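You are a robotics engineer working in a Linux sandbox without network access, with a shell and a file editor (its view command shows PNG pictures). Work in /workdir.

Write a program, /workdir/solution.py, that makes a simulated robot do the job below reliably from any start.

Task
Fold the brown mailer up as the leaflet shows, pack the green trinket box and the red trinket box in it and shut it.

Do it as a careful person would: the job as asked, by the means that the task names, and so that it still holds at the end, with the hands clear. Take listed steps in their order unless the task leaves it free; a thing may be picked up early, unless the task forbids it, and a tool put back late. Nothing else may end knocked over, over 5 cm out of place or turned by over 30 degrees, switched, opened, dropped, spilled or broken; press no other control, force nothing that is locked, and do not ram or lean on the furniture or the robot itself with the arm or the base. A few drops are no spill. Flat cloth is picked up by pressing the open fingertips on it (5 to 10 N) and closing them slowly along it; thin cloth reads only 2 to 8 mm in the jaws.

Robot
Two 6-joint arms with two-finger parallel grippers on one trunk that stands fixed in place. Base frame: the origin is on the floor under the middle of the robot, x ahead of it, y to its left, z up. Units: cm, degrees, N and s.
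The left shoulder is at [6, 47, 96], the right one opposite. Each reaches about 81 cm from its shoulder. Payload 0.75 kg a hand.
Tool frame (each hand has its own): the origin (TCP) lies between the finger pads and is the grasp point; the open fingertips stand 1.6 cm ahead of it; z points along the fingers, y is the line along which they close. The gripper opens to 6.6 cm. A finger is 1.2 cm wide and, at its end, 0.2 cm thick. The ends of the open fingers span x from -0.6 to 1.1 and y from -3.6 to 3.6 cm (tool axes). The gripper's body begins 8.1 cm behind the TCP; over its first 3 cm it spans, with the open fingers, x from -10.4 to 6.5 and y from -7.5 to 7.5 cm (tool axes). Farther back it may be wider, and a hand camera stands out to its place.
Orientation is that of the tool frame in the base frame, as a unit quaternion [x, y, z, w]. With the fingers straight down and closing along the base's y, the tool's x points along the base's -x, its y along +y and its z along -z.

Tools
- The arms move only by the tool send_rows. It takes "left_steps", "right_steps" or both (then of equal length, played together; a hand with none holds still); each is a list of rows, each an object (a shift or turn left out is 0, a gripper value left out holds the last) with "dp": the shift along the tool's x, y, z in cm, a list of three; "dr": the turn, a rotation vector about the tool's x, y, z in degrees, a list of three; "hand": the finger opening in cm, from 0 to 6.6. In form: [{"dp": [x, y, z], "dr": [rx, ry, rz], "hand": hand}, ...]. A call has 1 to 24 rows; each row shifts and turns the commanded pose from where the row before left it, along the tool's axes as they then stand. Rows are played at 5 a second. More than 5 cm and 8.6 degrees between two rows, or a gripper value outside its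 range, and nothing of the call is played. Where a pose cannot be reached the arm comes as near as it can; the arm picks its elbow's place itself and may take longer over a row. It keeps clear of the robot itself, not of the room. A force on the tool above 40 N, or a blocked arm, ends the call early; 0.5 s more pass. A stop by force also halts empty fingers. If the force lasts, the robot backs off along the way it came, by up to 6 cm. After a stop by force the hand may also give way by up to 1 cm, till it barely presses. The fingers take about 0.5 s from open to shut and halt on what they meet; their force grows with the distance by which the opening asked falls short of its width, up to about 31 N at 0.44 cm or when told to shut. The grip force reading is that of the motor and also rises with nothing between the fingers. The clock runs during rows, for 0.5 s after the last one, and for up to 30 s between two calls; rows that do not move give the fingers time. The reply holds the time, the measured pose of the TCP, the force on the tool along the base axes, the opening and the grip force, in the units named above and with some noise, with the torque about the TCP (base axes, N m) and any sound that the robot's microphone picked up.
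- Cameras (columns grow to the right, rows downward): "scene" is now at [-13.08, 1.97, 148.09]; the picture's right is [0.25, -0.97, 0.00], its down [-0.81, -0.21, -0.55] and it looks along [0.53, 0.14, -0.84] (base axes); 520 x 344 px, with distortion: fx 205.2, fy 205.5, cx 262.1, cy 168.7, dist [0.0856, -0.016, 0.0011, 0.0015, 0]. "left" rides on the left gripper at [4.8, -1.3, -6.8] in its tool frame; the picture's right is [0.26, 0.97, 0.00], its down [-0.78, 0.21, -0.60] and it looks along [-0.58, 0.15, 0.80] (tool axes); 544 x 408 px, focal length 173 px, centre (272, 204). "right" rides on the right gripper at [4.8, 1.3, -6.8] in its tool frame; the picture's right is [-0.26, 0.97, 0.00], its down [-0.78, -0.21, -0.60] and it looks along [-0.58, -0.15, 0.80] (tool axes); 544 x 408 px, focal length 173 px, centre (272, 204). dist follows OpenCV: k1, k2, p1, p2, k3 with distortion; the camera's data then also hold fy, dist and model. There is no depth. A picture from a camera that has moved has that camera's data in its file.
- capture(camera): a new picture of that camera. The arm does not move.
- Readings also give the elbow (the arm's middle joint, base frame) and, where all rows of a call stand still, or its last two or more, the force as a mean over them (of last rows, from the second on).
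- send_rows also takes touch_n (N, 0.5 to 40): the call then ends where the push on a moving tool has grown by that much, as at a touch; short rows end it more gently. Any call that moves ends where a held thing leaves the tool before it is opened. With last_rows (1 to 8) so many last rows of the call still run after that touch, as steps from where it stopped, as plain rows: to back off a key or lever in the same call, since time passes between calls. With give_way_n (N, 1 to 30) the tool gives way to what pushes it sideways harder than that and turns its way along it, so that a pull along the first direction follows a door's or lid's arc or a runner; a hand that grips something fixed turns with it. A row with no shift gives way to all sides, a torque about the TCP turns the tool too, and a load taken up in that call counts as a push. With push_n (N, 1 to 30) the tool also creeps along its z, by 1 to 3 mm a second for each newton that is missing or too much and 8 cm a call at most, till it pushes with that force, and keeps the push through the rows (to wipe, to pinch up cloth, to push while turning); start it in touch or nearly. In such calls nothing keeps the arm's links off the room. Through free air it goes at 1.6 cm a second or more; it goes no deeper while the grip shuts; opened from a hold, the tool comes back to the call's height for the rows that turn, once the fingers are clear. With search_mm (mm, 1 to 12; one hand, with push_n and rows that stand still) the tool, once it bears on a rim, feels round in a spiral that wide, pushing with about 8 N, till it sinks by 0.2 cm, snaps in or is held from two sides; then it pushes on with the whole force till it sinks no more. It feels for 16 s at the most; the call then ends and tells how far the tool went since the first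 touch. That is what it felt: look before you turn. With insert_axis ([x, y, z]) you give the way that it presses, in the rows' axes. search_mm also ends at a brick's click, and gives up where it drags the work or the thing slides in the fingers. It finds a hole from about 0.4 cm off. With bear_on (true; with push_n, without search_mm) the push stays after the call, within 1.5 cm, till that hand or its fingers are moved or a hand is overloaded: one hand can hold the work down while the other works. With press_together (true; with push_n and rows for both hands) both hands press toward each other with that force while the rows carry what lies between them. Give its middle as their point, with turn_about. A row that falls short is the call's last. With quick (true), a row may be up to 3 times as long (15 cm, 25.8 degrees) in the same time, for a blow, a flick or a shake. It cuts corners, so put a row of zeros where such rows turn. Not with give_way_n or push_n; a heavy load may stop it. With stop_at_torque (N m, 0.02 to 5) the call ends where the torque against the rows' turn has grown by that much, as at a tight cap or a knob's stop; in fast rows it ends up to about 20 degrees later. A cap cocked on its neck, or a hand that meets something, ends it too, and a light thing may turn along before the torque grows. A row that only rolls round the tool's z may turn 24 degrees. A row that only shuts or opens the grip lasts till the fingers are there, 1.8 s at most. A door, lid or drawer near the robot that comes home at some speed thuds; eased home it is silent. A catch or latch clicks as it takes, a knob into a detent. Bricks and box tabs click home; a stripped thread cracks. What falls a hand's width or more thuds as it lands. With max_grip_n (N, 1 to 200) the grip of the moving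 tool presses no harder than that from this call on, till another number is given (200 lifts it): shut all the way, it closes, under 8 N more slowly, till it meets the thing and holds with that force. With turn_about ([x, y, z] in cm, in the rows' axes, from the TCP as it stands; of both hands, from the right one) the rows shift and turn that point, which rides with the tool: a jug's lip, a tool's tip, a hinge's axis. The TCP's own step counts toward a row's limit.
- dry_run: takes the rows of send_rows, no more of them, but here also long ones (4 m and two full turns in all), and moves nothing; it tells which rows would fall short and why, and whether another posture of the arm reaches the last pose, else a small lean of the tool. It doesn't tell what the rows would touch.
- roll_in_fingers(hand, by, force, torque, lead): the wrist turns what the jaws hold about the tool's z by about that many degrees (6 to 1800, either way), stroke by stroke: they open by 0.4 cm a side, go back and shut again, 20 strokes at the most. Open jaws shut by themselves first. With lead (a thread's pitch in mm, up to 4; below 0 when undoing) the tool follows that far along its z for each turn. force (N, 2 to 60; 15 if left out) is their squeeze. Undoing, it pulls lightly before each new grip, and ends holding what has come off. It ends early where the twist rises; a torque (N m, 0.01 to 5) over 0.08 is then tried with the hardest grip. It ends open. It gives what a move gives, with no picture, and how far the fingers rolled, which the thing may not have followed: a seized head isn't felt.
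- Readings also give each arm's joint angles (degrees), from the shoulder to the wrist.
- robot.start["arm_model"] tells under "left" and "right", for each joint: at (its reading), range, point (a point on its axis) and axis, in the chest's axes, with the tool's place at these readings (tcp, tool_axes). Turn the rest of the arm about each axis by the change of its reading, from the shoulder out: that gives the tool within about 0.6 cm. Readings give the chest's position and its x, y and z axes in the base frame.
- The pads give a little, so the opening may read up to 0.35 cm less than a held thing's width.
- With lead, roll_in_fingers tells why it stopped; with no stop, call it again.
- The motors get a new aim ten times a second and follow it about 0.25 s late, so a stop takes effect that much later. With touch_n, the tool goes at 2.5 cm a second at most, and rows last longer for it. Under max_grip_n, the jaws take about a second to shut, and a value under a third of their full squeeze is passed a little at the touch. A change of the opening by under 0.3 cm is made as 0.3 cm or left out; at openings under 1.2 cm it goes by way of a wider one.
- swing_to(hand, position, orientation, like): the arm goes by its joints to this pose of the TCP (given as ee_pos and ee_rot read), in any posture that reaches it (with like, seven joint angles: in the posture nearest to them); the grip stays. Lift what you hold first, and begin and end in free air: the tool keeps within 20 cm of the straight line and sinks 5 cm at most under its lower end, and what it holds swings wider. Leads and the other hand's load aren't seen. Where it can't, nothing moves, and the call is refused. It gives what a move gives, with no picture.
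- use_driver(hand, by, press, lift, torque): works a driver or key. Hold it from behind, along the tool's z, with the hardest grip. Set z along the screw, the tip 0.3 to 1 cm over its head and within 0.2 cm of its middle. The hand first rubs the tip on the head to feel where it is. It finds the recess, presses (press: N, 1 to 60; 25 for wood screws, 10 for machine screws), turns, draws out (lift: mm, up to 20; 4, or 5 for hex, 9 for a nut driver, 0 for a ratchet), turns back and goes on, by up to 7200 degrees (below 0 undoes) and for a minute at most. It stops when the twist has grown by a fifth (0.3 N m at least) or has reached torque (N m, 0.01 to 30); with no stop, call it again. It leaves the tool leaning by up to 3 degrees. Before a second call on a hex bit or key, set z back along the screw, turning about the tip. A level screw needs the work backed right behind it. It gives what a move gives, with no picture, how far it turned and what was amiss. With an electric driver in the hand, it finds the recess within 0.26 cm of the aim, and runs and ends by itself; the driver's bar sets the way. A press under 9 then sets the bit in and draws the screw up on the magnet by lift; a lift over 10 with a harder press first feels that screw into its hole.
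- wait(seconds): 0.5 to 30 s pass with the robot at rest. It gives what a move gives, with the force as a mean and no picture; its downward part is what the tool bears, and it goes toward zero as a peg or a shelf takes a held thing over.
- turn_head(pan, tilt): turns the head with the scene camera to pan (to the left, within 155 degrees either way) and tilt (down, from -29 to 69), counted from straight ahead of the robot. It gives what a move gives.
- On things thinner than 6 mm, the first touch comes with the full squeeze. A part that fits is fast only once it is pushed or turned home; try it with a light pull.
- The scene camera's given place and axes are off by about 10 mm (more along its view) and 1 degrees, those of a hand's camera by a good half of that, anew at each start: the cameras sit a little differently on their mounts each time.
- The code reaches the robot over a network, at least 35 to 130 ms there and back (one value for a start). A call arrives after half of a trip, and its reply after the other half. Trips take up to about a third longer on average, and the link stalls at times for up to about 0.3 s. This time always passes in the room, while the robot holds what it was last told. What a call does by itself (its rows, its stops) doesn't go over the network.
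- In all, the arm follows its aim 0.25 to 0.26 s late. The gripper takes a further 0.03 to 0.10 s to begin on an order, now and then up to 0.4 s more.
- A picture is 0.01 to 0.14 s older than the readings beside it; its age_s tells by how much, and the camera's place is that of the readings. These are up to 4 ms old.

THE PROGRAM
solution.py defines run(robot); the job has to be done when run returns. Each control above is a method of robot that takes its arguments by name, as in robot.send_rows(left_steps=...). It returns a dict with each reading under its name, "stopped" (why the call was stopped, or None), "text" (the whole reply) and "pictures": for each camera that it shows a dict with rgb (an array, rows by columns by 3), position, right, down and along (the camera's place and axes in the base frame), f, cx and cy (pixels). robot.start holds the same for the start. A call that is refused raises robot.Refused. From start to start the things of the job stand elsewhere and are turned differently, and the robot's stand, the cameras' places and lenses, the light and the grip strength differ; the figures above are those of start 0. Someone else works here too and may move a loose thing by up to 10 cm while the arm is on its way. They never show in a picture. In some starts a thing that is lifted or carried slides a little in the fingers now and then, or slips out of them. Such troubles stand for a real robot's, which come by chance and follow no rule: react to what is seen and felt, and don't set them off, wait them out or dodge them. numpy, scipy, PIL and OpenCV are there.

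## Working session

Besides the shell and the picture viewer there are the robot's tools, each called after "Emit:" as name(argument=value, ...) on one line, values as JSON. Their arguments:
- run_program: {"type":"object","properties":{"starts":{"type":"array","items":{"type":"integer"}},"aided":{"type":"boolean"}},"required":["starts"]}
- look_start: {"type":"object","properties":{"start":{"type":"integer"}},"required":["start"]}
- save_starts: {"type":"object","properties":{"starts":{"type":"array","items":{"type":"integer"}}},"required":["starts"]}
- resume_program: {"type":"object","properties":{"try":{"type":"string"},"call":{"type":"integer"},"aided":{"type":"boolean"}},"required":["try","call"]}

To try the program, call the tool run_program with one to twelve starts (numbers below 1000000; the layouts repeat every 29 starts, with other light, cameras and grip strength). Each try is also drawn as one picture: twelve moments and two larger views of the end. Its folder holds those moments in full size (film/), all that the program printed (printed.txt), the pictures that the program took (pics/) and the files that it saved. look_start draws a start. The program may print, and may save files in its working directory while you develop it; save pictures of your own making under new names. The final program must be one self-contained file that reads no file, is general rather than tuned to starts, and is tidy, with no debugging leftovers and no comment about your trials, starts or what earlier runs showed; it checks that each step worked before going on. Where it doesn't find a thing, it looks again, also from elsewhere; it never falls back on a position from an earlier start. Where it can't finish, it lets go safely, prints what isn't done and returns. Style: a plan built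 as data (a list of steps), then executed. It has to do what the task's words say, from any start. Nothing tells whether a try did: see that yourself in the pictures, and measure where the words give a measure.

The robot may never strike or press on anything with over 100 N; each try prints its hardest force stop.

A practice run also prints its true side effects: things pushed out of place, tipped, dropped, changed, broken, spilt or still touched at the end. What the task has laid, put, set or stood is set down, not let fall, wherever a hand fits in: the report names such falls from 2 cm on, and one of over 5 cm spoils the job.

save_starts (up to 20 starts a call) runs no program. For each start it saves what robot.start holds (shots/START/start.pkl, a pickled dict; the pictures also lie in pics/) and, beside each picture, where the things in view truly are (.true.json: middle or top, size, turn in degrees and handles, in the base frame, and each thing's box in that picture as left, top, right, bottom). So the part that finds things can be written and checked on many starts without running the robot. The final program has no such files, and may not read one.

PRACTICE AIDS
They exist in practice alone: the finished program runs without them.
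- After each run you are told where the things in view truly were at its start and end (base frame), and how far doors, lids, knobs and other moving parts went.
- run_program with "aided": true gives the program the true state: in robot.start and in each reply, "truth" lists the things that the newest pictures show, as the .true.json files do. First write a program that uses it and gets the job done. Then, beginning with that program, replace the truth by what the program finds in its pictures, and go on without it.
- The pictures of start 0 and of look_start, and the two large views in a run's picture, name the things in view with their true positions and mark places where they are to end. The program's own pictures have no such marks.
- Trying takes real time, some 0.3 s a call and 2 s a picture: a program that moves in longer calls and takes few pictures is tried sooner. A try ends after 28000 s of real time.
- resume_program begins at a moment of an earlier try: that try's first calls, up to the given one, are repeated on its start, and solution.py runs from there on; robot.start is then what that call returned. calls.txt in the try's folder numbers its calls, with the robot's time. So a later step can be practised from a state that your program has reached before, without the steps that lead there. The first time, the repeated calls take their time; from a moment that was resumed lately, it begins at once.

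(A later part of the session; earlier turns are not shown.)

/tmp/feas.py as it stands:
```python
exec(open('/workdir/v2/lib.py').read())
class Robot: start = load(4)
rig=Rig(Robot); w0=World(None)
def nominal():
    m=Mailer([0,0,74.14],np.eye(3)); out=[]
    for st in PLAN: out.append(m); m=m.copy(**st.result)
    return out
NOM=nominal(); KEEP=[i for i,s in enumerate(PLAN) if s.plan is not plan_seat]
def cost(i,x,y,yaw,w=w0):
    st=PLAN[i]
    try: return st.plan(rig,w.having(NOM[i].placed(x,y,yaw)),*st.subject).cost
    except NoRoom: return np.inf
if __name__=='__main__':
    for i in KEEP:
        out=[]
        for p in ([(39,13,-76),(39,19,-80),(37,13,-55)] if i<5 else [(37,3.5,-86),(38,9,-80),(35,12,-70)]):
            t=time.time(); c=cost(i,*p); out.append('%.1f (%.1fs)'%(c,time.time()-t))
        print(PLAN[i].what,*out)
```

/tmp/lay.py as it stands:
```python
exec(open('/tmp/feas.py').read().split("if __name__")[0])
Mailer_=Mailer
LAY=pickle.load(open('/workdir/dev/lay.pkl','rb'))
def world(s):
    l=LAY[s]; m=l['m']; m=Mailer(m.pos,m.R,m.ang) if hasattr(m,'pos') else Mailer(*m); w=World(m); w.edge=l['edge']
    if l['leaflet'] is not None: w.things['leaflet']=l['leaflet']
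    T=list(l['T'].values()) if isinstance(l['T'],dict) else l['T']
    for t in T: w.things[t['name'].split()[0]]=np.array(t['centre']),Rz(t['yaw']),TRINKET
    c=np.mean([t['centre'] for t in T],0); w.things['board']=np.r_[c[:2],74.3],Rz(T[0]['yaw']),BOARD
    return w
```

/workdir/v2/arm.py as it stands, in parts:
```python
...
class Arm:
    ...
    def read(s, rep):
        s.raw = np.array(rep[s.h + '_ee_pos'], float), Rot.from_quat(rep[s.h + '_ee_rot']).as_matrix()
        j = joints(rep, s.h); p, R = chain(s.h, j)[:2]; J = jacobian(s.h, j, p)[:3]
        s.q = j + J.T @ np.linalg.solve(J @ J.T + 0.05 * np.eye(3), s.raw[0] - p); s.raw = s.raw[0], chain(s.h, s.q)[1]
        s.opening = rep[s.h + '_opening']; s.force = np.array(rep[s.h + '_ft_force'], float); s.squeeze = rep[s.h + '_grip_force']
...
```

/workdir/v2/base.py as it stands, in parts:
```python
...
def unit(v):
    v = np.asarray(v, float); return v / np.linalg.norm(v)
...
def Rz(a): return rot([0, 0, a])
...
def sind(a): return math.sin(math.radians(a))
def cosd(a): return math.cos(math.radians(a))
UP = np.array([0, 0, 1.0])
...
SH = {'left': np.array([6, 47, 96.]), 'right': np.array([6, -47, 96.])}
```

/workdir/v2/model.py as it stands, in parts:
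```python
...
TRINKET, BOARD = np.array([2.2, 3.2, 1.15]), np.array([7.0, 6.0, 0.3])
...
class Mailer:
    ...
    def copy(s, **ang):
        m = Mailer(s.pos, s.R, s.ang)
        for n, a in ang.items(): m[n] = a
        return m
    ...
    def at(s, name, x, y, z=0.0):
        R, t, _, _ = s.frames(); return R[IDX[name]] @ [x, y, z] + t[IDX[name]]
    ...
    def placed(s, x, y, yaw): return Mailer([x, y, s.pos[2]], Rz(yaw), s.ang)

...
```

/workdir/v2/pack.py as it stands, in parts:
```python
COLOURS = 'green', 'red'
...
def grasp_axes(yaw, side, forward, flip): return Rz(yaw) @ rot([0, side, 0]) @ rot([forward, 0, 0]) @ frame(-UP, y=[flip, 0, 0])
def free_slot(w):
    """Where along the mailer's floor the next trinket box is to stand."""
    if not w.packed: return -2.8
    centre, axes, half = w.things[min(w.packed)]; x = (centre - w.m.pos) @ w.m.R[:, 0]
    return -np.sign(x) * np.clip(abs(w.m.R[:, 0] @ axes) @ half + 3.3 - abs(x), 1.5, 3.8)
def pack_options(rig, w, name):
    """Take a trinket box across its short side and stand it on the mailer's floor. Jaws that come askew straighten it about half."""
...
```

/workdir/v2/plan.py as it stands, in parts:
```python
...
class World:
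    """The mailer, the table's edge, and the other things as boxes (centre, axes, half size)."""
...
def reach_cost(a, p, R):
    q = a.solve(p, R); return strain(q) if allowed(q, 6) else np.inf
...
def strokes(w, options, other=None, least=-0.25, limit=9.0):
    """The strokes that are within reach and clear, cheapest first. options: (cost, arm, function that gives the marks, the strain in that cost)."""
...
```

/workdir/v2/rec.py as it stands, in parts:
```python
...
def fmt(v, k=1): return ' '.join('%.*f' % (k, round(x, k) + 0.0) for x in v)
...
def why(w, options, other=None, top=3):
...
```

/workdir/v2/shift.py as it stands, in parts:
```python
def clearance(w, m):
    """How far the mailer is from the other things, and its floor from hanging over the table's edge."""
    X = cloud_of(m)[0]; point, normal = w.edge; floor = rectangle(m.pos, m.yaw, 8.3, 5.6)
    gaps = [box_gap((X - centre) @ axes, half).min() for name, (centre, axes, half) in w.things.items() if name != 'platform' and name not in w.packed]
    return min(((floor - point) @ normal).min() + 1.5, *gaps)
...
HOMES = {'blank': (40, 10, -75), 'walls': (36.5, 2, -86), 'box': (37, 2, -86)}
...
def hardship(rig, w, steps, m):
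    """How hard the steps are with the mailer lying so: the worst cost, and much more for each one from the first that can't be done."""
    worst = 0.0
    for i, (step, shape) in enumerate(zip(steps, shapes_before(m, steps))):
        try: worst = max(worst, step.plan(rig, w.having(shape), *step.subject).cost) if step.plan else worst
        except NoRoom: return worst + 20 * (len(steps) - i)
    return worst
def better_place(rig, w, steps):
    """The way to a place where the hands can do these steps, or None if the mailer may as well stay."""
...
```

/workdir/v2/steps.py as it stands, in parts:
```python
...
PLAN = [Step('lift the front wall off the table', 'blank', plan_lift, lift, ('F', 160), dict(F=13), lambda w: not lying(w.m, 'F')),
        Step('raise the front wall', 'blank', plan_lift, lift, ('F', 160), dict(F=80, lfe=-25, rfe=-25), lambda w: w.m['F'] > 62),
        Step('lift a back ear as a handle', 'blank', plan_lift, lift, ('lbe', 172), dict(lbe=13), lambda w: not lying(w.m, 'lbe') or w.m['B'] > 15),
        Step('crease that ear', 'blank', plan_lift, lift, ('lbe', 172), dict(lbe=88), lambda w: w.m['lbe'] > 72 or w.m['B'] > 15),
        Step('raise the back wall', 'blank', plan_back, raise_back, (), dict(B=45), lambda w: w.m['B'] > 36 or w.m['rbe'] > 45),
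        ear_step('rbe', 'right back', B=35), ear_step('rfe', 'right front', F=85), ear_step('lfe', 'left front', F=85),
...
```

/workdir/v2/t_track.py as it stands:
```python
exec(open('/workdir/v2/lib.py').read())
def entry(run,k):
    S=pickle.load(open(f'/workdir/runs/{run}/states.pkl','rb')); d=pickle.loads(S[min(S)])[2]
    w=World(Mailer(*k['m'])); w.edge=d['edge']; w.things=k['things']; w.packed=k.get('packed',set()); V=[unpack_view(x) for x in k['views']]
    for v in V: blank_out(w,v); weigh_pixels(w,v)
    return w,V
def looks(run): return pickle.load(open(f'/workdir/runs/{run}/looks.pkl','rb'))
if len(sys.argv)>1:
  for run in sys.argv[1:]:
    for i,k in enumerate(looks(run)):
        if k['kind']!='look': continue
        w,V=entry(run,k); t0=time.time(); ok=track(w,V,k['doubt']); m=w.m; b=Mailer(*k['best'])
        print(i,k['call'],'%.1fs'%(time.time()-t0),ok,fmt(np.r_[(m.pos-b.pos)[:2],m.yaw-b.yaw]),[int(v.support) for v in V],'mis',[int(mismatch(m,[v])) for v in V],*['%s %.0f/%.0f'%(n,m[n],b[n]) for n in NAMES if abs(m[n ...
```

```bash
cd /workdir && cat v2/t_chain.py; cat > /tmp/chain.py <<'EOF'
exec(open('/tmp/lay.py').read())
import sys, io
log=lambda *a: None
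def moved(w, shift):
    o=copy.copy(w); o.things={n:((c+np.r_[shift,0] if n in ('board','red','green') and n not in w.packed else c),R,h) for n,(c,R,h) in w.things.items()}; return o
def best_pack(w,name):
    for s in strokes(w,pack_options(rig,w,name),limit=9): return s.cost,s.arm.h[0]
    return np.inf,'-'
for s in map(int,sys.argv[1:]):
    t=time.time(); w=world(s); out='%2d board %s '%(s,fmt(w.things['board'][0][:2]))
    home=NOM[8].copy(B=17).placed(*HOMES['walls']); out+='clr %.1f |'%clearance(w,home)
    for stage in ('blank','walls','box'):
        steps=[x for x in PLAN if x.stage==stage]; path=better_place(rig,w,steps)
        if path: w.m=path[-1]
        out+=' %s %s %.1f'%(stage[0:2],fmt(np.r_[w.m.pos[:2],w.m.yaw]) if path else 'stay',hardship(rig,w,steps,w.m))
        for st in steps:
            if st.plan is None: break
            w.m=w.m.copy(**st.result)
    out+=' | pack'
    for name in COLOURS:
        out+=' %s %.1f%s'%(name[0],*best_pack(w,name))
        if best_pack(w,name)[0]>5.5:
            d=unit((SH['right']-w.things[name][0])[:2]); out+=' (%s)'%' '.join('%.1f'%best_pack(moved(w,k*d),name)[0] for k in (3.5,6,9))
    print(out,'%.0fs'%(time.time()-t),flush=True)
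EOF
(OMP_NUM_THREADS=1 timeout 570 python3 /tmp/chain.py 0 1 2 3 4 5 6 7 8 9 10 11 12 13 14 > /tmp/c1.txt 2>&1 &  OMP_NUM_THREADS=1 timeout 570 python3 /tmp/chain.py 15 16 17 18 19 20 21 22 23 24 25 26 27 28 > /tmp/c2.txt 2>&1; wait); cat /tmp/c1.txt /tmp/c2.txt
```

```text
import sys; A=sys.argv[1:]; sys.argv=sys.argv[:1]
exec(open('/workdir/v2/t_track.py').read())
for run in A:
    for i,k in enumerate(looks(run)):
        if k['kind']!='look': continue
        w,V=entry(run,k); w.m=levelled(w.m); t0=time.time(); ok=track(w,V,k['doubt']); m=w.m; b=Mailer(*k['best'])
        print(k['call'],'%.1fs'%(time.time()-t0),ok,fmt(np.r_[(m.pos-b.pos)[:2],m.yaw-b.yaw]),[int(v.support) for v in V],'mis',[int(mismatch(m,[v])) for v in V],*['%s %.0f/%.0f'%(n,m[n],b[n]) for n in NAMES if abs(m[n]-b[n])>3 or n in k['doubt']])
 0 board 62.6 -13.0 clr 2.6 | bl 40.5 9.5 -74.0 3.6 wa 36.0 2.0 -86.0 3.8 bo stay 3.4 | pack g 2.4r r inf- (inf inf 4.1) 54s
 1 board 50.0 -0.1 clr -2.1 | bl stay 100.0 wa 33.0 18.5 -92.0 6.2 bo 34.5 9.5 -74.0 5.4 | pack g inf- (inf inf inf) r inf- (inf inf inf) 69s
 2 board 58.8 -4.7 clr 0.2 | bl 34.5 8.0 -62.0 4.2 wa 33.0 3.5 -98.0 4.4 bo 37.5 2.0 -86.0 2.5 | pack g inf- (inf inf inf) r inf- (inf inf inf) 56s
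 3 board 60.6 -12.6 clr 2.6 | bl 39.0 8.0 -86.0 3.1 wa stay 3.9 bo 37.5 2.0 -86.0 2.5 | pack g 2.0r r inf- (inf 5.0 3.1) 53s
 4 board 58.2 -7.8 clr -1.1 | bl stay 4.2 wa 36.0 6.5 -92.0 3.5 bo 39.0 3.5 -86.0 2.6 | pack g 1.6r r inf- (inf inf inf) 61s
 5 board 64.2 -17.0 clr 0.8 | bl 40.5 9.5 -74.0 3.6 wa 37.5 2.0 -86.0 4.0 bo stay 2.5 | pack g inf- (inf 5.1 2.5) r 1.5r 48s
 6 board 60.2 -10.6 clr 0.4 | bl 40.5 9.5 -74.0 3.6 wa 36.0 3.5 -80.0 4.8 bo stay 3.9 | pack g inf- (inf inf inf) r 4.6r 50s
 7 board 58.7 -14.1 clr 1.0 | bl 40.5 9.5 -74.0 3.6 wa 37.5 3.5 -86.0 3.7 bo stay 2.6 | pack g 4.9r r inf- (inf inf inf) 64s
 8 board 60.8 -11.2 clr 0.3 | bl 40.5 9.5 -74.0 3.6 wa 36.0 3.5 -80.0 4.8 bo stay 3.9 | pack g 4.8r r 2.8r 57s
15 board 52.7 -9.6 clr -0.8 | bl 39.0 15.5 -74.0 4.7 wa 34.5 8.0 -80.0 5.2 bo 36.0 2.0 -86.0 3.4 | pack g 2.9r r inf- (inf inf 5.6) 81s
16 board 54.4 -5.4 clr -0.1 | bl 37.5 15.5 -80.0 4.7 wa 34.5 11.0 -80.0 4.4 bo 37.5 2.0 -86.0 2.5 | pack g 2.6r r inf- (inf inf inf) 96s
17 board 64.3 -12.2 clr 2.7 | bl 40.5 9.5 -74.0 3.6 wa 36.0 2.0 -86.0 3.8 bo stay 3.4 | pack g 1.8r r inf- (6.4 4.1 2.3) 55s
18 board 63.4 -13.9 clr -0.4 | bl stay 4.5 wa 37.5 3.5 -86.0 3.7 bo stay 2.6 | pack g 2.0r r inf- (inf inf 4.2) 51s
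19 board 51.6 -3.4 clr -1.1 | bl 31.5 17.0 -56.0 26.0 wa 34.5 14.0 -86.0 4.5 bo 34.5 5.0 -86.0 4.7 | pack g inf- (inf inf inf) r inf- (inf inf 2.6) 96s
20 board 59.0 -10.2 clr 0.8 | bl 40.5 9.5 -74.0 3.6 wa 36.0 2.0 -98.0 3.8 bo 37.5 2.0 -86.0 2.5 | pack g 5.3r r 2.1r 52s
21 board 62.0 -14.4 clr 2.5 | bl stay 3.4 wa 36.0 2.0 -86.0 3.8 bo stay 3.4 | pack g inf- (inf inf 4.0) r 2.6r 54s
22 board 63.4 -12.0 clr 1.4 | bl 40.5 9.5 -74.0 3.6 wa 37.5 2.0 -86.0 4.0 bo stay 2.5 | pack g 4.8r r 4.1r 50s
```

```bash
cd /workdir && grep -n "def why" -A16 v2/rec.py | cut -c1-260; cat > /tmp/pk.py <<'EOF'
exec(open('/tmp/lay.py').read())
import sys
log=lambda *a: None
def moved(w, shift):
    o=copy.copy(w); o.things={n:((c+np.r_[shift,0] if n in ('board','red','green') and n not in w.packed else c),R,h) for n,(c,R,h) in w.things.items()}; return o
def best_pack(w,name):
    for s in strokes(w,pack_options(rig,w,name),limit=9): return s.cost,s.arm.h[0]
    return np.inf,'-'
def put(w,name):
    o=copy.copy(w); o.things=dict(w.things); o.things[name]=w.m.at('floor',free_slot(w),0.3,1.3),w.m.R,TRINKET; o.packed=w.packed|{name}; return o
def ready(s,place=(37.5,2,-86)):
    w=world(s); w.m=NOM[16].placed(*place); return w
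if __name__=='__main__':
  for s in map(int,sys.argv[1:]):
    t=time.time(); w=ready(s); out='%2d '%s
    names=sorted(COLOURS,key=lambda n:np.linalg.norm(w.things[n][0]-SH['right']))
    for name in names:
        c,R,_=w.things[name]; d=unit((SH['right']-c)[:2]); b=best_pack(w,name)
        out+='| %s %s r%.0f rad%3.0f %.1f%s'%(name[0],fmt(c[:2]),np.linalg.norm((c-SH['right'])[:2]),math.degrees(math.acos(abs(R[:2,0]@d))),*b)
        if b[0]>5.5: out+=' (%s)'%' '.join('%.1f'%best_pack(moved(w,k*d),name)[0] for k in (3.5,6,9))
        w=put(w,name)
    print(out,'%.0fs'%(time.time()-t),flush=True)
EOF
(OMP_NUM_THREADS=1 timeout 570 python3 /tmp/pk.py 0 1 2 3 4 5 6 7 8 9 10 11 12 13 14 > /tmp/c1.txt 2>&1 &  OMP_NUM_THREADS=1 timeout 570 python3 /tmp/pk.py 15 16 17 18 19 20 21 22 23 24 25 26 27 28 > /tmp/c2.txt 2>&1; wait); cat /tmp/c1.txt /tmp/c2.txt
```

```text
106:def why(w, options, other=None, top=3):
107-    out = []; fails = {}
108-    for cost, a, make, counted in options:
109-        marks = make(); qs = joints_for(a, marks)
110-        if not qs:
111-            for i, k in enumerate(marks):
112-                q = a.solve(k.p, k.R); bad = 'far' if q is None else ','.join('q%d' % j for j in range(6) if not LIMITS[j, 0] <= q[j] <= LIMITS[j, 1])
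113-                if bad: fails[a.h[0] + str(i) + bad] = fails.get(a.h[0] + str(i) + bad, 0) + 1; break
114-            continue
115-        P = [Posture(a, q, k.opening) for k, q in zip(marks, qs)]
116-        G = [(g, i, n) for i, (k, p) in enumerate(zip(marks, P)) for n, g in zip(['table', 'card', 'forearm'] + list(w.things), w.gaps(p, cloud_of(k.m), k.touch))] + [(p.apart(other), i, 'other') for i, (k, p) in enumerate(zip(marks, P)) if other and not k
117-        g, i, n = min(G)
118-        if n == 'card':
119-            k = marks[i]; X, own = cloud_of(k.m); f, b = hand_gaps((X - k.p) @ k.R, k.opening); f = np.where([NAMES[j] in k.touch for j in own], 9, f - 0.4); b = b - 0.7
120-            n = ('finger-' + NAMES[own[f.argmin()]]) if f.min() < b.min() else 'body-' + NAMES[own[b.argmin()]]
121-        out.append((-min(g, 0.3) * 10 + cost - counted + max(map(strain, qs)), '%s c%.1f s%.1f gap %.2f mark %d %s z[%s] x[%s] last z[%s]' % (a.h, cost - counted, max(map(strain, qs)), g, i, n, fmt(marks[1].R[:, 2] @ w.m.R), fmt(marks[1].R[:, 0] @ w.m.R), 
122-    log('  ', len(out), 'reachable;', str(fails)[:100])
 0 | g 59.3 -14.6 r62 rad  5 3.0r| r 66.0 -11.3 r70 rad  5 inf- (inf inf 3.9) 1s
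 1 | r 46.5 1.0 r63 rad 66 inf- (inf inf inf)| g 53.6 -1.1 r66 rad 60 inf- (inf inf inf) 2s
 2 | r 55.5 -2.9 r66 rad 71 inf- (inf inf inf)| g 62.0 -6.5 r69 rad 65 4.4r 1s
 3 | g 57.9 -15.1 r61 rad 10 2.0r| r 63.4 -10.2 r68 rad  9 inf- (inf 4.3 2.5) 1s
 4 | g 57.3 -11.4 r62 rad 41 2.2r| r 59.2 -4.3 r68 rad 37 inf- (inf inf inf) 1s
 5 | r 61.5 -19.6 r62 rad 19 1.5r| g 66.8 -14.4 r69 rad 17 inf- (inf 4.8 2.2) 1s
 6 | r 56.5 -10.9 r62 rad 32 5.5r (3.4 1.9 2.2)| g 63.8 -10.4 r68 rad 28 inf- (inf inf 4.3) 1s
 7 | g 56.3 -11.3 r62 rad 85 4.1r| r 61.1 -16.9 r63 rad 79 2.4r 0s
 8 | r 61.9 -14.8 r65 rad 77 2.8r| g 59.7 -7.7 r67 rad 71 3.7r 0s
 9 | g 60.3 -10.7 r65 rad 55 1.8r| r 60.4 -3.3 r70 rad 50 inf- (inf inf 4.6) 1s
10 | r 59.1 1.5 r72 rad 11 inf- (inf inf inf)| g 63.5 7.5 r79 rad 10 5.4l 1s
11 | g 59.0 -14.1 r62 rad 61 1.9r| r 58.6 -6.7 r66 rad 56 5.5r (4.4 2.7 1.8) 1s
12 | r 53.9 -11.7 r60 rad 43 2.2r| g 55.3 -4.4 r65 rad 38 inf- (inf inf inf) 1s
13 | g 61.9 -10.4 r67 rad 67 2.6r| r 60.7 -3.2 r70 rad 61 inf- (5.3 4.4 2.8) 1s
14 | r 58.6 -11.4 r64 rad 16 5.6r (2.4 1.9 2.6)| g 65.6 -9.1 r71 rad 14 inf- (inf inf 6.3) 1s
15 | g 54.5 -12.9 r59 rad 85 2.9r| r 50.9 -6.4 r61 rad 78 inf- (inf inf 3.6) 3s
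16 | g 54.3 -9.1 r61 rad 51 2.6r| r 54.4 -1.7 r66 rad 46 inf- (inf inf inf) 2s
17 | g 63.6 -15.9 r65 rad 51 1.8r| r 65.0 -8.6 r70 rad 46 inf- (7.0 4.5 2.7) 1s
18 | g 60.3 -16.0 r63 rad  4 2.0r| r 66.4 -11.8 r70 rad  4 inf- (inf inf 3.4) 1s
19 | r 48.5 -5.3 r60 rad 13 inf- (inf inf inf)| g 54.8 -1.4 r67 rad 12 inf- (inf inf inf) 3s
20 | r 59.4 -13.9 r63 rad 65 2.1r| g 58.5 -6.6 r66 rad 59 5.1r 0s
21 | r 58.4 -15.3 r61 rad 17 2.8r| g 65.6 -13.5 r68 rad 15 inf- (inf inf 3.3) 1s
22 | r 65.2 -15.2 r67 rad 90 4.1r| g 61.7 -8.7 r68 rad 83 2.9r 0s
23 | r 53.1 -5.5 r63 rad 63 inf- (inf inf inf)| g 60.0 -8.3 r66 rad 58 5.8r (7.9 inf 5.4) 2s
24 | r 58.7 -12.0 r63 rad 33 2.6r| g 61.6 -5.2 r70 rad 30 inf- (inf inf inf) 1s
25 | r 54.7 -6.7 r63 rad 21 inf- (inf inf 4.9)| g 58.2 -0.2 r70 rad 19 inf- (inf inf inf) 2s
26 | g 60.3 -10.6 r65 rad 76 2.7r| r 57.8 -3.6 r68 rad 70 5.7r (4.4 inf 3.7) 1s
27 | r 52.6 -5.2 r63 rad 64 inf- (inf inf inf)| g 50.6 1.9 r66 rad 58 inf- (inf inf inf) 2s
28 | r 53.3 -7.0 r62 rad 88 inf- (inf inf 5.5)| g 58.3 -12.5 r63 rad 81 1.9r 1s
```

```bash
cd /workdir && cat > /tmp/ed1.py <<'EOF'
exec(open('/tmp/lay.py').read())
for s in range(29):
    w=world(s); p,n=w.edge; c=w.things['board'][0]
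    print(s,'edge ang %.0f'%math.degrees(math.atan2(n[1],n[0])),'board',fmt(c[:2]),'in %.1f'%((c-p)@n),' cand',*['%.1f'%((np.r_[q,74]-p)@n) for q in ((53,-19),(56,-17),(50,-22),(37,-6))],'blank',fmt(np.r_[w.m.pos[:2],w.m.yaw]), 'leaf',fmt(w.things['leaflet'][0][:2]) if 'leaflet' in w.things else '')
EOF
python3 /tmp/ed1.py; cat v2/scene.py | cut -c1-250
```

```text
0 edge ang 46 board 62.6 -13.0 in 19.9  cand 8.9 12.4 4.6 7.1 blank 32.0 15.4 -66.8 leaf 69.8 43.5
1 edge ang 44 board 50.0 -0.1 in 14.4  cand 3.3 6.9 -0.9 0.8 blank 30.9 18.9 -78.4 leaf 64.9 52.2
2 edge ang 46 board 58.8 -4.7 in 22.1  cand 7.8 11.3 3.5 6.0 blank 30.1 9.9 -62.3 leaf 63.3 45.4
3 edge ang 45 board 60.6 -12.6 in 20.9  cand 11.0 14.5 6.7 8.8 blank 33.3 11.6 -45.0 leaf 72.1 32.8
4 edge ang 45 board 58.2 -7.8 in 15.5  cand 3.9 7.4 -0.4 1.8 blank 36.8 13.6 -76.2 leaf 61.8 50.5
5 edge ang 46 board 64.2 -17.0 in 14.6  cand 5.4 8.9 1.2 3.6 blank 41.3 10.9 -22.0 leaf 78.6 33.7
6 edge ang 46 board 60.2 -10.6 in 16.0  cand 5.0 8.5 0.8 3.2 blank 33.3 14.7 -78.4 leaf 62.6 48.8
7 edge ang 46 board 58.7 -14.1 in 16.5  cand 9.1 12.6 4.8 7.3 blank 32.6 3.6 -41.6 leaf 70.9 38.3
8 edge ang 44 board 60.8 -11.2 in 16.7  cand 5.7 9.3 1.5 3.3 blank 34.7 15.9 -57.3 leaf 73.7 41.2
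9 edge ang 44 board 60.4 -7.0 in 16.7  cand 3.1 6.6 -1.1 0.6 blank 33.7 6.5 -43.4 leaf 67.6 46.9
10 edge ang 45 board 61.3 4.5 in 27.4  cand 4.9 8.5 0.7 2.8 blank 26.1 15.5 -33.1 leaf 72.6 41.4
11 edge ang 45 board 58.8 -10.4 in 14.1  cand 3.9 7.4 -0.4 1.8 blank 37.5 11.6 -34.0 leaf 79.1 39.9
12 edge ang 45 board 54.6 -8.0 in 12.8  cand 3.9 7.4 -0.4 1.8 blank 37.1 13.0 -25.7 leaf 71.0 45.3
13 edge ang 45 board 61.3 -6.8 in 20.2  cand 5.7 9.2 1.4 3.5 blank 33.9 19.2 -45.8 leaf 75.1 41.6
14 edge ang 45 board 62.1 -10.2 in 16.5  cand 3.9 7.4 -0.4 1.8 blank 35.3 15.5 -81.7 leaf 75.7 43.9
15 edge ang 46 board 52.7 -9.6 in 14.3  cand 7.8 11.3 3.5 6.0 blank 28.5 10.4 -19.7 leaf 59.1 49.5
16 edge ang 46 board 54.4 -5.4 in 17.0  cand 6.2 9.8 2.0 4.5 blank 29.1 9.4 -20.8 leaf 60.9 52.1
17 edge ang 45 board 64.3 -12.2 in 21.2  cand 8.5 12.0 4.2 6.4 blank 28.7 5.5 -44.7 leaf 71.6 40.6
18 edge ang 45 board 63.4 -13.9 in 15.5  cand 4.6 8.1 0.4 2.5 blank 42.0 10.6 -62.7 leaf 54.1 56.7
19 edge ang 44 board 51.6 -3.4 in 16.6  cand 6.7 10.3 2.5 4.2 blank 31.7 19.2 -22.5 leaf 68.2 42.5
20 edge ang 46 board 59.0 -10.2 in 17.2  cand 6.8 10.3 2.5 5.0 blank 30.4 6.8 -52.7 leaf 59.4 48.7
21 edge ang 44 board 62.0 -14.4 in 20.2  cand 10.5 14.1 6.3 8.0 blank 36.0 6.0 -39.5 leaf 70.7 42.8
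22 edge ang 44 board 63.4 -12.0 in 19.4  cand 7.0 10.5 2.7 4.5 blank 31.4 14.1 -17.5 leaf 66.0 51.0
23 edge ang 45 board 56.6 -6.9 in 16.0  cand 4.9 8.5 0.7 2.8 blank 31.6 15.8 -18.9 leaf 69.2 46.1
24 edge ang 44 board 60.2 -8.6 in 21.3  cand 9.0 12.5 4.7 6.5 blank 30.6 9.2 -63.9 leaf 67.0 39.4
25 edge ang 45 board 56.4 -3.4 in 24.0  cand 10.6 14.1 6.4 8.5 blank 30.7 7.6 -23.1 leaf 69.4 42.8
26 edge ang 45 board 59.0 -7.1 in 19.4  cand 6.7 10.3 2.5 4.6 blank 30.3 19.9 -54.2 leaf 63.0 49.8
27 edge ang 44 board 51.6 -1.6 in 15.3  cand 4.3 7.8 0.0 1.8 blank 30.4 13.5 -65.5 leaf 66.0 53.5
28 edge ang 45 board 55.8 -9.8 in 18.1  cand 9.5 13.1 5.3 7.4 blank 30.8 13.9 -19.1 leaf 56.2 50.1

def from_above(v, image, centre, yaw, half, cell=0.5, height=TABLE_Z):
    """The image laid out on a level plane, and the place of each of its cells."""
    u = np.arange(-half, half + 0.01, cell); X = np.r_[centre[:2], height] + np.dstack([*np.meshgrid(u, u), 0 * np.add.outer(u, u)]) @ Rz(yaw).T
    uv = v.project(X); seen = v.inside(uv, 0) & ((X - v.eye) @ v.axes[:, 2] > 1)
    return sample(image.astype(np.float32), uv) * (seen[..., None] if image.ndim == 3 else seen), X
def draw(polygons, shape):
    mask = np.zeros(shape, np.uint8)
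    for P in polygons: cv2.fillPoly(mask, [np.round(np.clip(P, -4000, 4000) * 8).astype(np.int32)], 1, shift=3)
    return mask
def corners(m):
    """The outline of each panel."""
    R, t = m.frames()[:2]; return [np.c_[PANELS[n][3], np.zeros(len(PANELS[n][3]))] @ R[k].T + t[k] for k, n in enumerate(NAMES)]
def search(views, centre, reach, size, cell, yaws, rate):
    """The place near centre, on its level, and the yaw at which a pattern fits best: (score, place, yaw). views: [(view, images)].

    rate(yaw, shadow, mean) gives a view's score at every place. shadow(polygons) is the mask that its camera casts from
    them on that level; mean(k, mask) is the mean of its image k under that."""
    n = round(size / cell); best = -np.inf, centre, 0
    maps = [[from_above(v, im, centre, 0, (round(reach / cell) + n) * cell, cell, centre[2]) for im in images] for v, images in views]
    def shadow(eye, polygons):
        return draw([(eye + (P - eye) * (centre[2] - eye[2]) / np.minimum(P[:, 2:] - eye[2], -1) - centre)[:, :2] / cell + n for P in polygons], (2 * n + 1,) * 2)
    def mean(own, k, mask): return cv2.matchTemplate(own[k][0], (mask / max(mask.sum(), 1)).astype(np.float32), cv2.TM_CCORR)
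    for yaw in yaws:
        score = sum(rate(yaw, functools.partial(shadow, v.eye), functools.partial(mean, own)) for (v, _), own in zip(views, maps)) / len(views)
        i, j = np.unravel_index(score.argmax(), score.shape)
        if score[i, j] > best[0]: best = float(score[i, j]), maps[0][0][1][i + n, j + n], yaw
    return best
def around(mask, cells): return cv2.dilate(mask, cv2.getStructuringElement(cv2.MORPH_ELLIPSE, (2 * cells + 1,) * 2)) - mask
def rectangle(centre, yaw, x, y, y0=0.0, z=0.0): return centre + np.array([[-x, y0 - y, z], [x, y0 - y, z], [x, y0 + y, z], [-x, y0 + y, z]]) @ Rz(yaw).T
def find_mailer(views, m, reach, turns):
    """The mailer, slid and turned so that it covers the card in the pictures, and how well it does."""
    def rate(turn, shadow, mean):
        inside = shadow(corners(Mailer(m.pos, Rz(turn) @ m.R, m.ang))); return mean(0, inside) - mean(0, around(inside, 3))
    score, pos, turn = search([(v, [v.kind[..., 0] - v.kind[..., 1]]) for v in views], m.pos, reach, 36, 0.5, turns, rate)
    return score, Mailer(pos, Rz(turn) @ m.R, m.ang)
def find_trinket(v, colour, near, reach):
    """A trinket box by its coloured lid with the white ribbon: (score, middle of its top, yaw)."""
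    red, yellow = v.hue[..., 0], v.hue[..., 1]
    lid = ramp(red, 0.38, 0.56) * ramp(yellow, 0.42, 0.3) if colour == 'red' else ramp(red, -0.12, -0.25) * (0.4 + 0.6 * ramp(yellow, 0.09, 0.15))
    images = [lid * ramp(v.lum, 8, 14) * (1 - v.hidden), np.log(v.img.min(-1) + 8), v.kind[..., 0]]; found = 0, near, 0; x, y = TRINKET[:2]
    for cell, reach, turns in ((0.3, reach, range(0, 180, 9)), (0.1, 1.0, range(-8, 9, 2))):
        _, centre, first = found
        def rate(yaw, shadow, mean):
            top, low = rectangle(centre, yaw, x, y), rectangle(centre, yaw, x, y, z=-1.1); stripe = lambda y0, width: shadow([rectangle(centre, yaw, x - 0.3, width, y0)])
            inside = shadow([top] + [np.array([top[k - 1], top[k], low[k], low[k - 1]]) for k in range(4)]); ribbon = stripe(0, 0.15)
            ridge = mean(1, ribbon) - np.maximum(mean(1, stripe(1.1, 0.2)), mean(1, stripe(-1.1, 0.2)))
            return mean(0, inside * (1 - stripe(0, 0.6))) - 0.8 * mean(0, around(inside, round(0.6 / cell))) + np.tanh(ridge / 0.4) * (1 - mean(2, ribbon) * (colour != 'red'))
        found = search([(v, images)], centre, reach, 7, cell, [first + t for t in turns], rate)
    return found
def find_board(v, m, near, reach):
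    """The pale board that the trinket boxes stand on: (score, middle of its top, yaw)."""
    mailer = draw([v.project(P) for P in corners(m)], v.lum.shape); evidence = (v.kind[..., 0] - v.kind[..., 2]) * (1 - mailer - around(mailer, 2)); centre = np.r_[near[:2], TABLE_Z + 0.6]
    def rate(yaw, shadow, mean):
        inside = shadow([rectangle(centre, yaw, *BOARD[:2])]); return mean(0, around(1 - inside, 3)) - mean(0, around(inside, 3))
    return search([(v, [evidence])], centre, reach, 12, 0.4 if reach > 8 else 0.25, range(0, 180, 4 if reach > 8 else 3), rate)
def find_table_edge(v, near):
    """The table's edge on the robot's side: a point on it and the level normal that leads onto the table."""
    green, X = from_above(v, v.kind[..., 2] * ramp(v.lum, 20, 30), near, 0, 62); solid = cv2.morphologyEx((green > 0.5).astype(np.uint8), cv2.MORPH_OPEN, np.ones((3, 3), np.uint8))
    _, part, stats, _ = cv2.connectedComponentsWithStats(solid); top = X[(stats[part, cv2.CC_STAT_AREA] > 40) & (solid > 0)]
    def side(azimuth):
        normal = Rz(azimuth)[:, 0]; depth = top @ normal; return (depth < depth.min() + 1).sum(), top[depth.argmin()], normal
    return max(map(side, range(15, 80)), key=lambda s: s[0])[1:]
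def find_leaflet(v, near):
    """The leaflet's slanting board as a box, from where its white foot meets the green table."""
    white = ramp(v.lum / v.bright, 0.85, 1.1) * ramp(v.hue[..., 0], -0.2, -0.1) * ramp(v.hue[..., 1], 0.2, 0.12); best = (0, None, None)
    for yaw in range(-85, -5, 2):
        (G, X), (W, _) = (from_above(v, im, near, yaw, 62) for im in (v.kind[..., 2], white))
        edge = np.roll(np.maximum(G, np.roll(G, 2, 0)), 1, 0) * np.roll(W, -1, 0)
        score = cv2.blur(edge, (84, 1)); d = X - np.r_[near[:2], TABLE_Z]; score *= (np.linalg.norm(d, axis=2) < 48) & (d @ Rz(yaw)[:, 1] > 5)
        k = np.unravel_index(score.argmax(), score.shape)
        if score[k] > best[0]: best = score[k], X[k], yaw
    if best[0] < 0.25: return None
    x, back, _ = Rz(best[2]).T; up = back * sind(30) + UP * cosd(30); n = np.cross(x, up)
    return best[1] + up * 16 - n * 8, np.column_stack([x, up, n]), np.array([23.0, 16, 8])
```

```bash
cd /workdir && cat > /tmp/pk2.py <<'EOF'
exec(open('/tmp/pk.py').read().split("if __name__=='__main__':\n  for s")[0])
def parked(x,y,yaw,place=(37.5,2,-86)):
    w=World(NOM[16].placed(*place)); R=Rz(yaw); c=np.array([x,y,74.3]); w.things['board']=c,R,BOARD
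    for n,k in zip(COLOURS,(1,-1)): w.things[n]=c+R[:,0]*3.65*k+1.45*UP,R,TRINKET
    return w
if __name__=='__main__':
  for x,y in eval(sys.argv[1]):
    out='%d %d r%.0f '%(x,y,math.hypot(x-6,y+47))
    for yaw in range(0,180,20):
        w=parked(x,y,yaw); out+=' |'
        for name in sorted(COLOURS,key=lambda n:np.linalg.norm(w.things[n][0]-SH['right'])):
            out+=' %.1f'%best_pack(w,name)[0]; w=put(w,name)
    print(out,flush=True)
EOF
(OMP_NUM_THREADS=1 timeout 570 python3 /tmp/pk2.py "[(52,-14),(55,-17),(58,-20),(61,-23),(54,-12),(57,-15)]" > /tmp/c1.txt 2>&1 &  OMP_NUM_THREADS=1 timeout 570 python3 /tmp/pk2.py "[(53,-19),(56,-22),(50,-16),(60,-18),(52,-22)]" > /tmp/c2.txt 2>&1; wait); cat /tmp/c1.txt /tmp/c2.txt; grep -n "^BOARD\|TRINKET *=\|BOARD *=" v2/*.py; cat v2/sight.py | cut -c1-250
```

```text
52 -14 r57  | 3.3 6.3 | 5.4 4.0 | 2.1 3.1 | 1.5 inf | 1.5 4.4 | 2.1 3.5 | 3.0 3.7 | inf 2.5 | inf inf
55 -17 r57  | 1.9 inf | 2.6 4.6 | 1.5 3.2 | 1.5 3.8 | 1.6 2.6 | 2.2 1.5 | 3.9 2.1 | 5.0 3.8 | 2.2 inf
58 -20 r59  | 1.5 inf | 1.9 6.1 | 1.5 4.1 | 1.5 2.7 | 1.7 1.6 | 2.2 1.4 | 3.7 1.7 | 5.2 4.0 | 2.0 inf
61 -23 r60  | 1.5 inf | 1.5 inf | 1.5 5.5 | 1.5 3.5 | 1.8 1.9 | 2.3 1.4 | 3.7 1.9 | 6.1 5.0 | 2.3 inf
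54 -12 r59  | inf inf | 4.0 inf | 4.9 5.9 | 2.1 inf | 1.5 inf | 2.1 inf | 3.0 2.8 | inf 2.6 | inf 6.9
57 -15 r60  | 1.8 inf | 2.2 inf | 2.6 inf | 1.5 4.8 | 1.6 4.3 | 2.2 1.7 | 3.9 1.9 | inf 3.5 | 4.0 inf
53 -19 r55  | 1.9 3.0 | 2.1 2.3 | 1.5 2.1 | 1.5 2.5 | 1.6 1.4 | 2.2 1.5 | 4.0 2.6 | 3.8 2.7 | 1.9 3.6
56 -22 r56  | 1.9 3.9 | 1.9 2.9 | 1.5 1.9 | 1.5 1.4 | 1.7 1.4 | 2.2 1.4 | 3.7 1.7 | 2.8 3.9 | 1.5 4.8
50 -16 r54  | 4.0 2.2 | 2.1 1.7 | 1.5 3.8 | 1.5 inf | 1.7 2.5 | 2.2 2.8 | 3.8 inf | inf 2.5 | 4.0 2.3
60 -18 r61  | 2.0 inf | 1.9 inf | 1.5 inf | 1.5 5.6 | 1.6 3.1 | 2.2 1.7 | 3.7 1.7 | inf 4.6 | 4.0 inf
52 -22 r52  | 2.2 1.5 | 1.5 1.4 | 1.5 1.4 | 1.6 1.4 | 1.9 1.4 | 2.2 1.5 | 3.7 1.6 | 2.1 1.5 | 1.5 1.5
v2/model.py:3:TRINKET, BOARD = np.array([2.2, 3.2, 1.15]), np.array([7.0, 6.0, 0.3])

PLATFORM = np.array([[18.6, -70, 83.3], [18.6, 70, 83.3], [8, 70, 83.3], [8, -70, 83.3]])
def hull_mask(v, parts):
    """The pixels that these bodies cover, each given by some of its points."""
    mask = np.zeros(v.rgb.shape[:2], np.uint8)
    for X in parts:
        X = X[(X - v.eye) @ v.axes[:, 2] > 2]
        if len(X) > 2: cv2.fillConvexPoly(mask, cv2.convexHull(np.clip(v.project(X), -3000, 3000).astype(np.int32)), 1)
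    return mask
def arm_parts(a):
    posture = Posture(a, a.q, a.opening); side = (posture.fingers - posture.p) @ posture.R[:, 1] > 0; ball = 4 * np.vstack([np.eye(3), -np.eye(3)])
    boxes = [posture.p + (b[:3] + b[3:] * np.array(list(itertools.product((-1, 1), repeat=3)))) @ posture.R.T for b in BODY]
    return [posture.fingers[side], posture.fingers[~side], *boxes, (posture.forearm[:, None] + ball).reshape(-1, 3)]
def platform_parts():
    return [np.array([[x, y + dy, 83.3] for x in (4, 18.6) for dy in (0, 6)]) for y in range(-42, 60, 6)]
def hand_view(rig, a):
    v = View(rig.picture(a.h), *a.camera()); v.info = np.diag(1 / np.repeat([0.12, 0.25], 3) ** 2); v.arm, v.q = a, a.q.copy()
    v.hidden = finger_mask(a, v, a.opening) | hull_mask(v, arm_parts(rig.other(a)) + platform_parts()); v.classify()
    return v
def head_view(rig):
    """A picture of the head's camera, placed as the last fit has found it or else as the robot gives it."""
    pic = rig.picture('scene'); v = View(pic, *(rig.head or (pic['position'], np.column_stack([pic['right'], pic['down'], pic['along']])))); v.arm = None
    v.info = np.diag(1 / np.repeat([0.15, 0.1] if rig.head else [1.5, 1.5], 3) ** 2)
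    v.hidden = hull_mask(v, [part for a in rig.arms for part in arm_parts(a)] + platform_parts()); v.classify()
    return v

def aimed(a, target, toward, distance, spin):
    """The pose at which the hand's camera sees the target clear of the fingers. toward: from the camera to the target."""
    R = frame(toward, x=-UP) @ Rz(spin) @ rot([0, 8, 0]); return target - toward * distance - R @ (a.cam_p - TIP), R
def go_and_see(rig, w, a, target, views, need=3.0):
    """Take the hand to the best of these views of the target that is clear. views: (cost, azimuth, elevation, distance)."""
    other, found = standing(rig.other(a)), []
    for (cost, azimuth, elevation, distance), spin in itertools.product(views, (0, 25, -25)):
        q = a.solve(*aimed(a, target, -Rz(azimuth) @ [cosd(elevation), 0, sind(elevation)], distance, spin))
        if allowed(q): found.append((cost + (spin / 40) ** 2 + strain(q), len(found), q))
    for q in itertools.islice((q for _, _, q in sorted(found) if w.room(Posture(a, q, 6.6), other=other) > need), 2):
        with contextlib.suppress(NoWay):
            travel(rig, w, a, q, 6.6); rig.settle(a, 0.6, 1); return
    stand_by(rig, w, a)
def with_both(rig, w, near, go):
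    """Move both arms by go(arm), first the one nearer to a point. One that is held up draws back and goes last."""
    waiting = sorted(rig.arms, key=lambda a: np.linalg.norm(a.pose()[0] - near))
    for turn in range(6):
        if not waiting: return
        a = waiting.pop(0)
        try: go(a)
        except Trouble as trouble:
            log('  HELD UP', trouble); waiting.append(a)
            with contextlib.suppress(Trouble):
                if turn or not isinstance(trouble, NoWay): withdraw(rig, a, -4 * a.pose()[1][:, 2])
def views_of_mailer(m, a, wide):
    return [(((turn - wide) / 35) ** 2 + ((elevation - 54) / 14) ** 2 + ((distance - 28) / 8) ** 2, m.yaw - 90 + SIGN[a.h] * turn, elevation, distance)
            for turn, elevation, distance in itertools.product((25, 40, 55, 70, 85, 100), (46, 54, 62, 70), (28, 33, 38))]
def all_views(rig, w):
    """What the three cameras see, without the trinket boxes that are packed."""
    views = [hand_view(rig, a) for a in rig.arms] + [head_view(rig)]
    for v in views: blank_out(w, v)
    return views
def look(rig, w, doubt):
    """Look at the mailer from both sides and from the head, and fit it. doubt: {crease: (angle before, angle expected)}."""
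    X, owner = cloud_of(w.m); loose = LINEAGE[:, [IDX[name] for name in doubt]].any(1)[owner]; target = (X[loose if loose.any() else slice(None)].mean(0) + w.m.pos) / 2
    for wide in (65, 35, 90):
        with_both(rig, w, target, lambda a: go_and_see(rig, w, a, target, views_of_mailer(w.m, a, wide)))
        views = all_views(rig, w)
        if watched(rig, w, views, doubt, 'look', lambda: track(w, views, doubt)):
            rig.head = views[-1].eye, views[-1].axes; return
        target = w.m.pos
    raise Lost('the mailer does not look as it should')
def glance(rig, w, **play):
    """Fit the mailer to what the cameras see from where they are."""
    views = all_views(rig, w)
    def work():
        w.m = levelled(fit(w.m, views, {**play_of(w.m), **play}, (10, 7, 5, 3, 3))[0])
    watched(rig, w, views, {}, 'glance', work)
def check_still(rig, w):
    """See with the head's camera that the mailer lies where it was last seen."""
    views = [head_view(rig)]; here = find_mailer(views, w.m, 1, (-2, 0, 2))[0]; score, m = find_mailer(views, w.m, 12, range(-32, 33, 8))
    watched(rig, w, views, {}, 'still', lambda: None)
    if score > here + 0.1:
        log('  MOVED %.2f %.2f' % (here, score), fmt(m.pos - w.m.pos)); w.m = m; raise Moved('the mailer has moved')

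def find_things(w, v):
    """The trinket boxes and their board, the leaflet and the table's edge, from the head's picture."""
    near = np.r_[w.m.pos[:2] + [20, -12], TABLE_Z + 2 * (BOARD[2] + TRINKET[2])]
    for name, reach in (('red', 34), ('green', 14)):
        score, near, yaw = find_trinket(v, name, near, reach); w.things[name] = near - TRINKET[2] * UP, Rz(yaw), TRINKET; log(name, '%.2f' % score, fmt(near), yaw)
    w.things.pop('board', None); spot_board(w, v, w.things['red'][0], 14); w.edge = find_table_edge(v, w.m.pos); leaflet = find_leaflet(v, w.m.pos)
    if leaflet: w.things['leaflet'] = leaflet
def find_blank(rig, w):
    for pan, tilt in ((12, 52), (-15, 48), (40, 48)):
        rig.take(rig.robot.turn_head(pan=pan, tilt=tilt)); rig.head = None; v = head_view(rig)
        score, m = find_mailer([v], Mailer([40, 10, TABLE_Z + THICK / 2], np.eye(3)), 24, range(-180, 180, 4)); log('blank %.2f' % score, fmt(m.pos), m.yaw)
        if score > 1.0:
            w.m = m; find_things(w, v); return
    raise Trouble('the mailer is nowhere to be seen')
CALIBRATION_VIEWS = (10, 0, 0, 22), (35, -20, 60, 17), (20, 20, 110, 20), (40, 5, 10, 15), (25, 22, -60, 18), (15, -22, -110, 19)
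def calibration_views(rig, w, a):
    """Pictures of the flat blank with the hand leaning and spun in several ways."""
    shots, s = [], SIGN[a.h]; stand_by(rig, w, rig.other(a), 4)
    for k, (lean, swing, spin, height) in enumerate(CALIBRATION_VIEWS):
        for higher, more in itertools.product((0, 4), range(0, 45, 5)):
            R = stance(a.h, w.m.pos, lean + more, s * swing, s * spin); camera = R @ a.cam_R; toward = unit(unit(camera[:, 2] - 0.45 * camera[:, 1]) - UP)
            p = w.m.at('floor', 0, 3) + toward * (height + higher) / toward[2] - R @ (a.cam_p - TIP); q = a.solve(np.maximum(p, [30, -99, TABLE_Z + 9]), R)
            if allowed(q, -5) and w.room(Posture(a, q, 6.6), other=standing(rig.other(a))) > 3.5:
                travel(rig, w, a, q, (6.6, 4.0)[k % 2], 4); rig.settle(a, 0.3, 1); shots.append((a.opening, hand_view(rig, a))); break
    find_mount(a, shots)
    for opening, v in shots: v.hidden = finger_mask(a, v, opening); v.classify()
    return [v for _, v in shots]
def survey(rig, w):
    """Find the things, and learn from the flat blank where the hands and the cameras truly are."""
    for a in rig.arms[::-1]:
        q = a.q.copy(); inward_by = max(0, 15 - q[0]); q[[0, 5]] += inward_by; q[1] -= 1.5; rig.swing(a, q); stand_by(rig, w, a, 4)
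    for _ in range(3):
        find_blank(rig, w); views = [v for a in rig.arms for v in calibration_views(rig, w, a)]; stand_by(rig, w, rig.right, 4); v = head_view(rig)
        score, again = find_mailer([v], w.m, 12, range(-40, 41, 2))
        if np.linalg.norm(again.pos - w.m.pos) > 1.2 or abs(again.yaw - w.m.yaw) > 3: log('blank moved', fmt(again.pos), again.yaw); continue
        w.m, good = calibrate(rig, w.m, views); log('good', good)
        if min(good) >= 4:
            fit(w.m, [v], {}, (9, 6, 4, 3, 2), (1e-3, 1e-3), (1e-3, 1e-3), False); rig.head = v.eye, v.axes; log('head', fmt(v.eye - v.eye0), int(v.support)); find_things(w, v)
            for name in COLOURS[::-1]:
                with contextlib.suppress(Trouble): see_trinket(rig, w, name)
            return
    raise Trouble('the cameras and the arms do not agree')
```

```bash
cd /workdir && cat > /tmp/pk3.py <<'EOF'
exec(open('/tmp/pk2.py').read().split("if __name__=='__main__':\n  for x")[0])
log=print
for x,y,yaw in ((55,-17,0),(55,-17,160),(55,-17,20),(55,-17,140)):
    w=parked(x,y,yaw); names=sorted(COLOURS,key=lambda n:np.linalg.norm(w.things[n][0]-SH['right']))
    if yaw==140: why(w,list(pack_options(rig,w,names[0])))
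    w=put(w,names[0]); print(x,y,yaw,fmt(w.things[names[1]][0])); why(w,list(pack_options(rig,w,names[1])))
a=rig.right
for r in (56,58,60,62,64,66,68,70):
    p=np.r_[SH['right'][:2]+r*np.array([cosd(31),sind(31)]),75.6]
    print(r,*['%d:%.1f'%(l,reach_cost(a,p,grasp_axes(31,-l,0,1))) for l in (0,7,13,20,28)], '|', *['%d:%.1f'%(l,reach_cost(a,p+2.5*UP,grasp_axes(31,-l,0,1))) for l in (0,7,13,20)])
EOF
python3 /tmp/pk3.py
```

```text
55 -17 0 58.6 -17.0 75.8
   40 reachable; {'r1q1': 8, 'r0q1': 4}
    right c0.8 s1.3 gap -0.27 mark 5 finger-ro z[0.2 0.1 -1.0] x[1.0 0.1 0.2] last z[-0.1 0.2 -1.0]
    right c1.5 s0.5 gap -0.33 mark 5 finger-rfe z[0.2 0.2 -1.0] x[1.0 -0.1 0.2] last z[-0.1 0.2 -1.0]
    right c1.7 s0.4 gap -0.37 mark 5 finger-ro z[0.1 0.2 -1.0] x[0.9 0.3 0.2] last z[-0.1 0.2 -1.0]
55 -17 160 58.4 -18.2 75.8
   48 reachable; {'r0q1': 8, 'r1q1': 11, 'r1q4': 2}
    right c1.7 s1.2 gap -0.37 mark 5 finger-ro z[0.2 0.1 -1.0] x[1.0 -0.1 0.2] last z[-0.1 0.2 -1.0]
    right c1.8 s0.5 gap -0.52 mark 5 finger-ro z[0.2 0.2 -1.0] x[1.0 -0.2 0.2] last z[-0.1 0.2 -1.0]
    right c2.7 s0.1 gap -0.69 mark 5 finger-ro z[0.2 0.2 -1.0] x[1.0 -0.1 0.2] last z[-0.1 0.1 -1.0]
55 -17 20 58.4 -15.8 75.8
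   59 reachable; {'r1q1': 16, 'r0q1': 1}
    right c0.5 s1.2 gap -0.08 mark 5 finger-rfe z[0.1 0.2 -1.0] x[1.0 0.3 0.2] last z[-0.1 0.2 -1.0]
    right c1.8 s0.4 gap -0.12 mark 5 finger-rfe z[0.2 0.2 -1.0] x[1.0 0.0 0.2] last z[-0.1 0.2 -1.0]
    right c0.8 s0.3 gap -0.27 mark 5 finger-ro z[0.1 0.2 -1.0] x[0.9 0.4 0.2] last z[-0.1 0.2 -1.0]
   54 reachable; {'r4q1': 13, 'r3q1': 4, 'r5q1': 22, 'r3far': 41, 'r0q4': 3, 'r1q4': 10, 'r0q5': 24, 'r1q1': 3, 'r2q5
    right c1.3 s1.4 gap 0.04 mark 5 body-L z[0.2 -0.1 -1.0] x[0.9 -0.4 0.2] last z[0.0 0.2 -1.0]
    right c1.0 s0.4 gap -0.43 mark 5 body-L z[-0.3 0.4 -0.9] x[0.5 -0.7 -0.5] last z[0.0 0.5 -0.9]
    right c1.0 s0.5 gap -0.49 mark 5 finger-lfe z[-0.3 0.4 -0.9] x[0.7 -0.6 -0.5] last z[0.1 0.5 -0.9]
55 -17 140 57.8 -19.3 75.8
   79 reachable; {'r0q1': 5, 'r0q4': 1, 'r1q4': 3, 'r1q1': 5, 'r0q5': 18, 'r2q5': 1}
    right c2.9 s0.4 gap 0.57 mark 5 table z[0.1 0.4 -0.9] x[-0.5 0.8 0.3] last z[0.2 0.3 -0.9]
    right c1.8 s1.6 gap 0.43 mark 5 body-F z[-0.2 0.5 -0.8] x[0.5 -0.6 -0.6] last z[0.1 0.6 -0.8]
    right c3.2 s0.2 gap 0.26 mark 5 finger-F z[0.0 0.5 -0.9] x[-0.5 0.8 0.5] last z[0.2 0.4 -0.9]
56 0:0.0 7:0.0 13:0.0 20:0.0 28:0.6 | 0:0.0 7:0.0 13:0.0 20:0.0
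58 0:0.1 7:0.0 13:0.0 20:0.0 28:0.3 | 0:0.0 7:0.0 13:0.0 20:0.0
60 0:2.5 7:0.0 13:0.0 20:0.0 28:0.1 | 0:2.2 7:0.0 13:0.0 20:0.0
62 0:inf 7:1.2 13:0.0 20:0.0 28:0.0 | 0:inf 7:0.9 13:0.0 20:0.0
64 0:inf 7:inf 13:1.0 20:0.0 28:0.0 | 0:inf 7:inf 13:0.6 20:0.0
66 0:inf 7:inf 13:inf 20:0.6 28:0.0 | 0:inf 7:inf 13:inf 20:0.3
68 0:inf 7:inf 13:inf 20:inf 28:0.3 | 0:inf 7:inf 13:inf 20:inf
70 0:inf 7:inf 13:inf 20:inf 28:3.0 | 0:inf 7:inf 13:inf 20:inf
```

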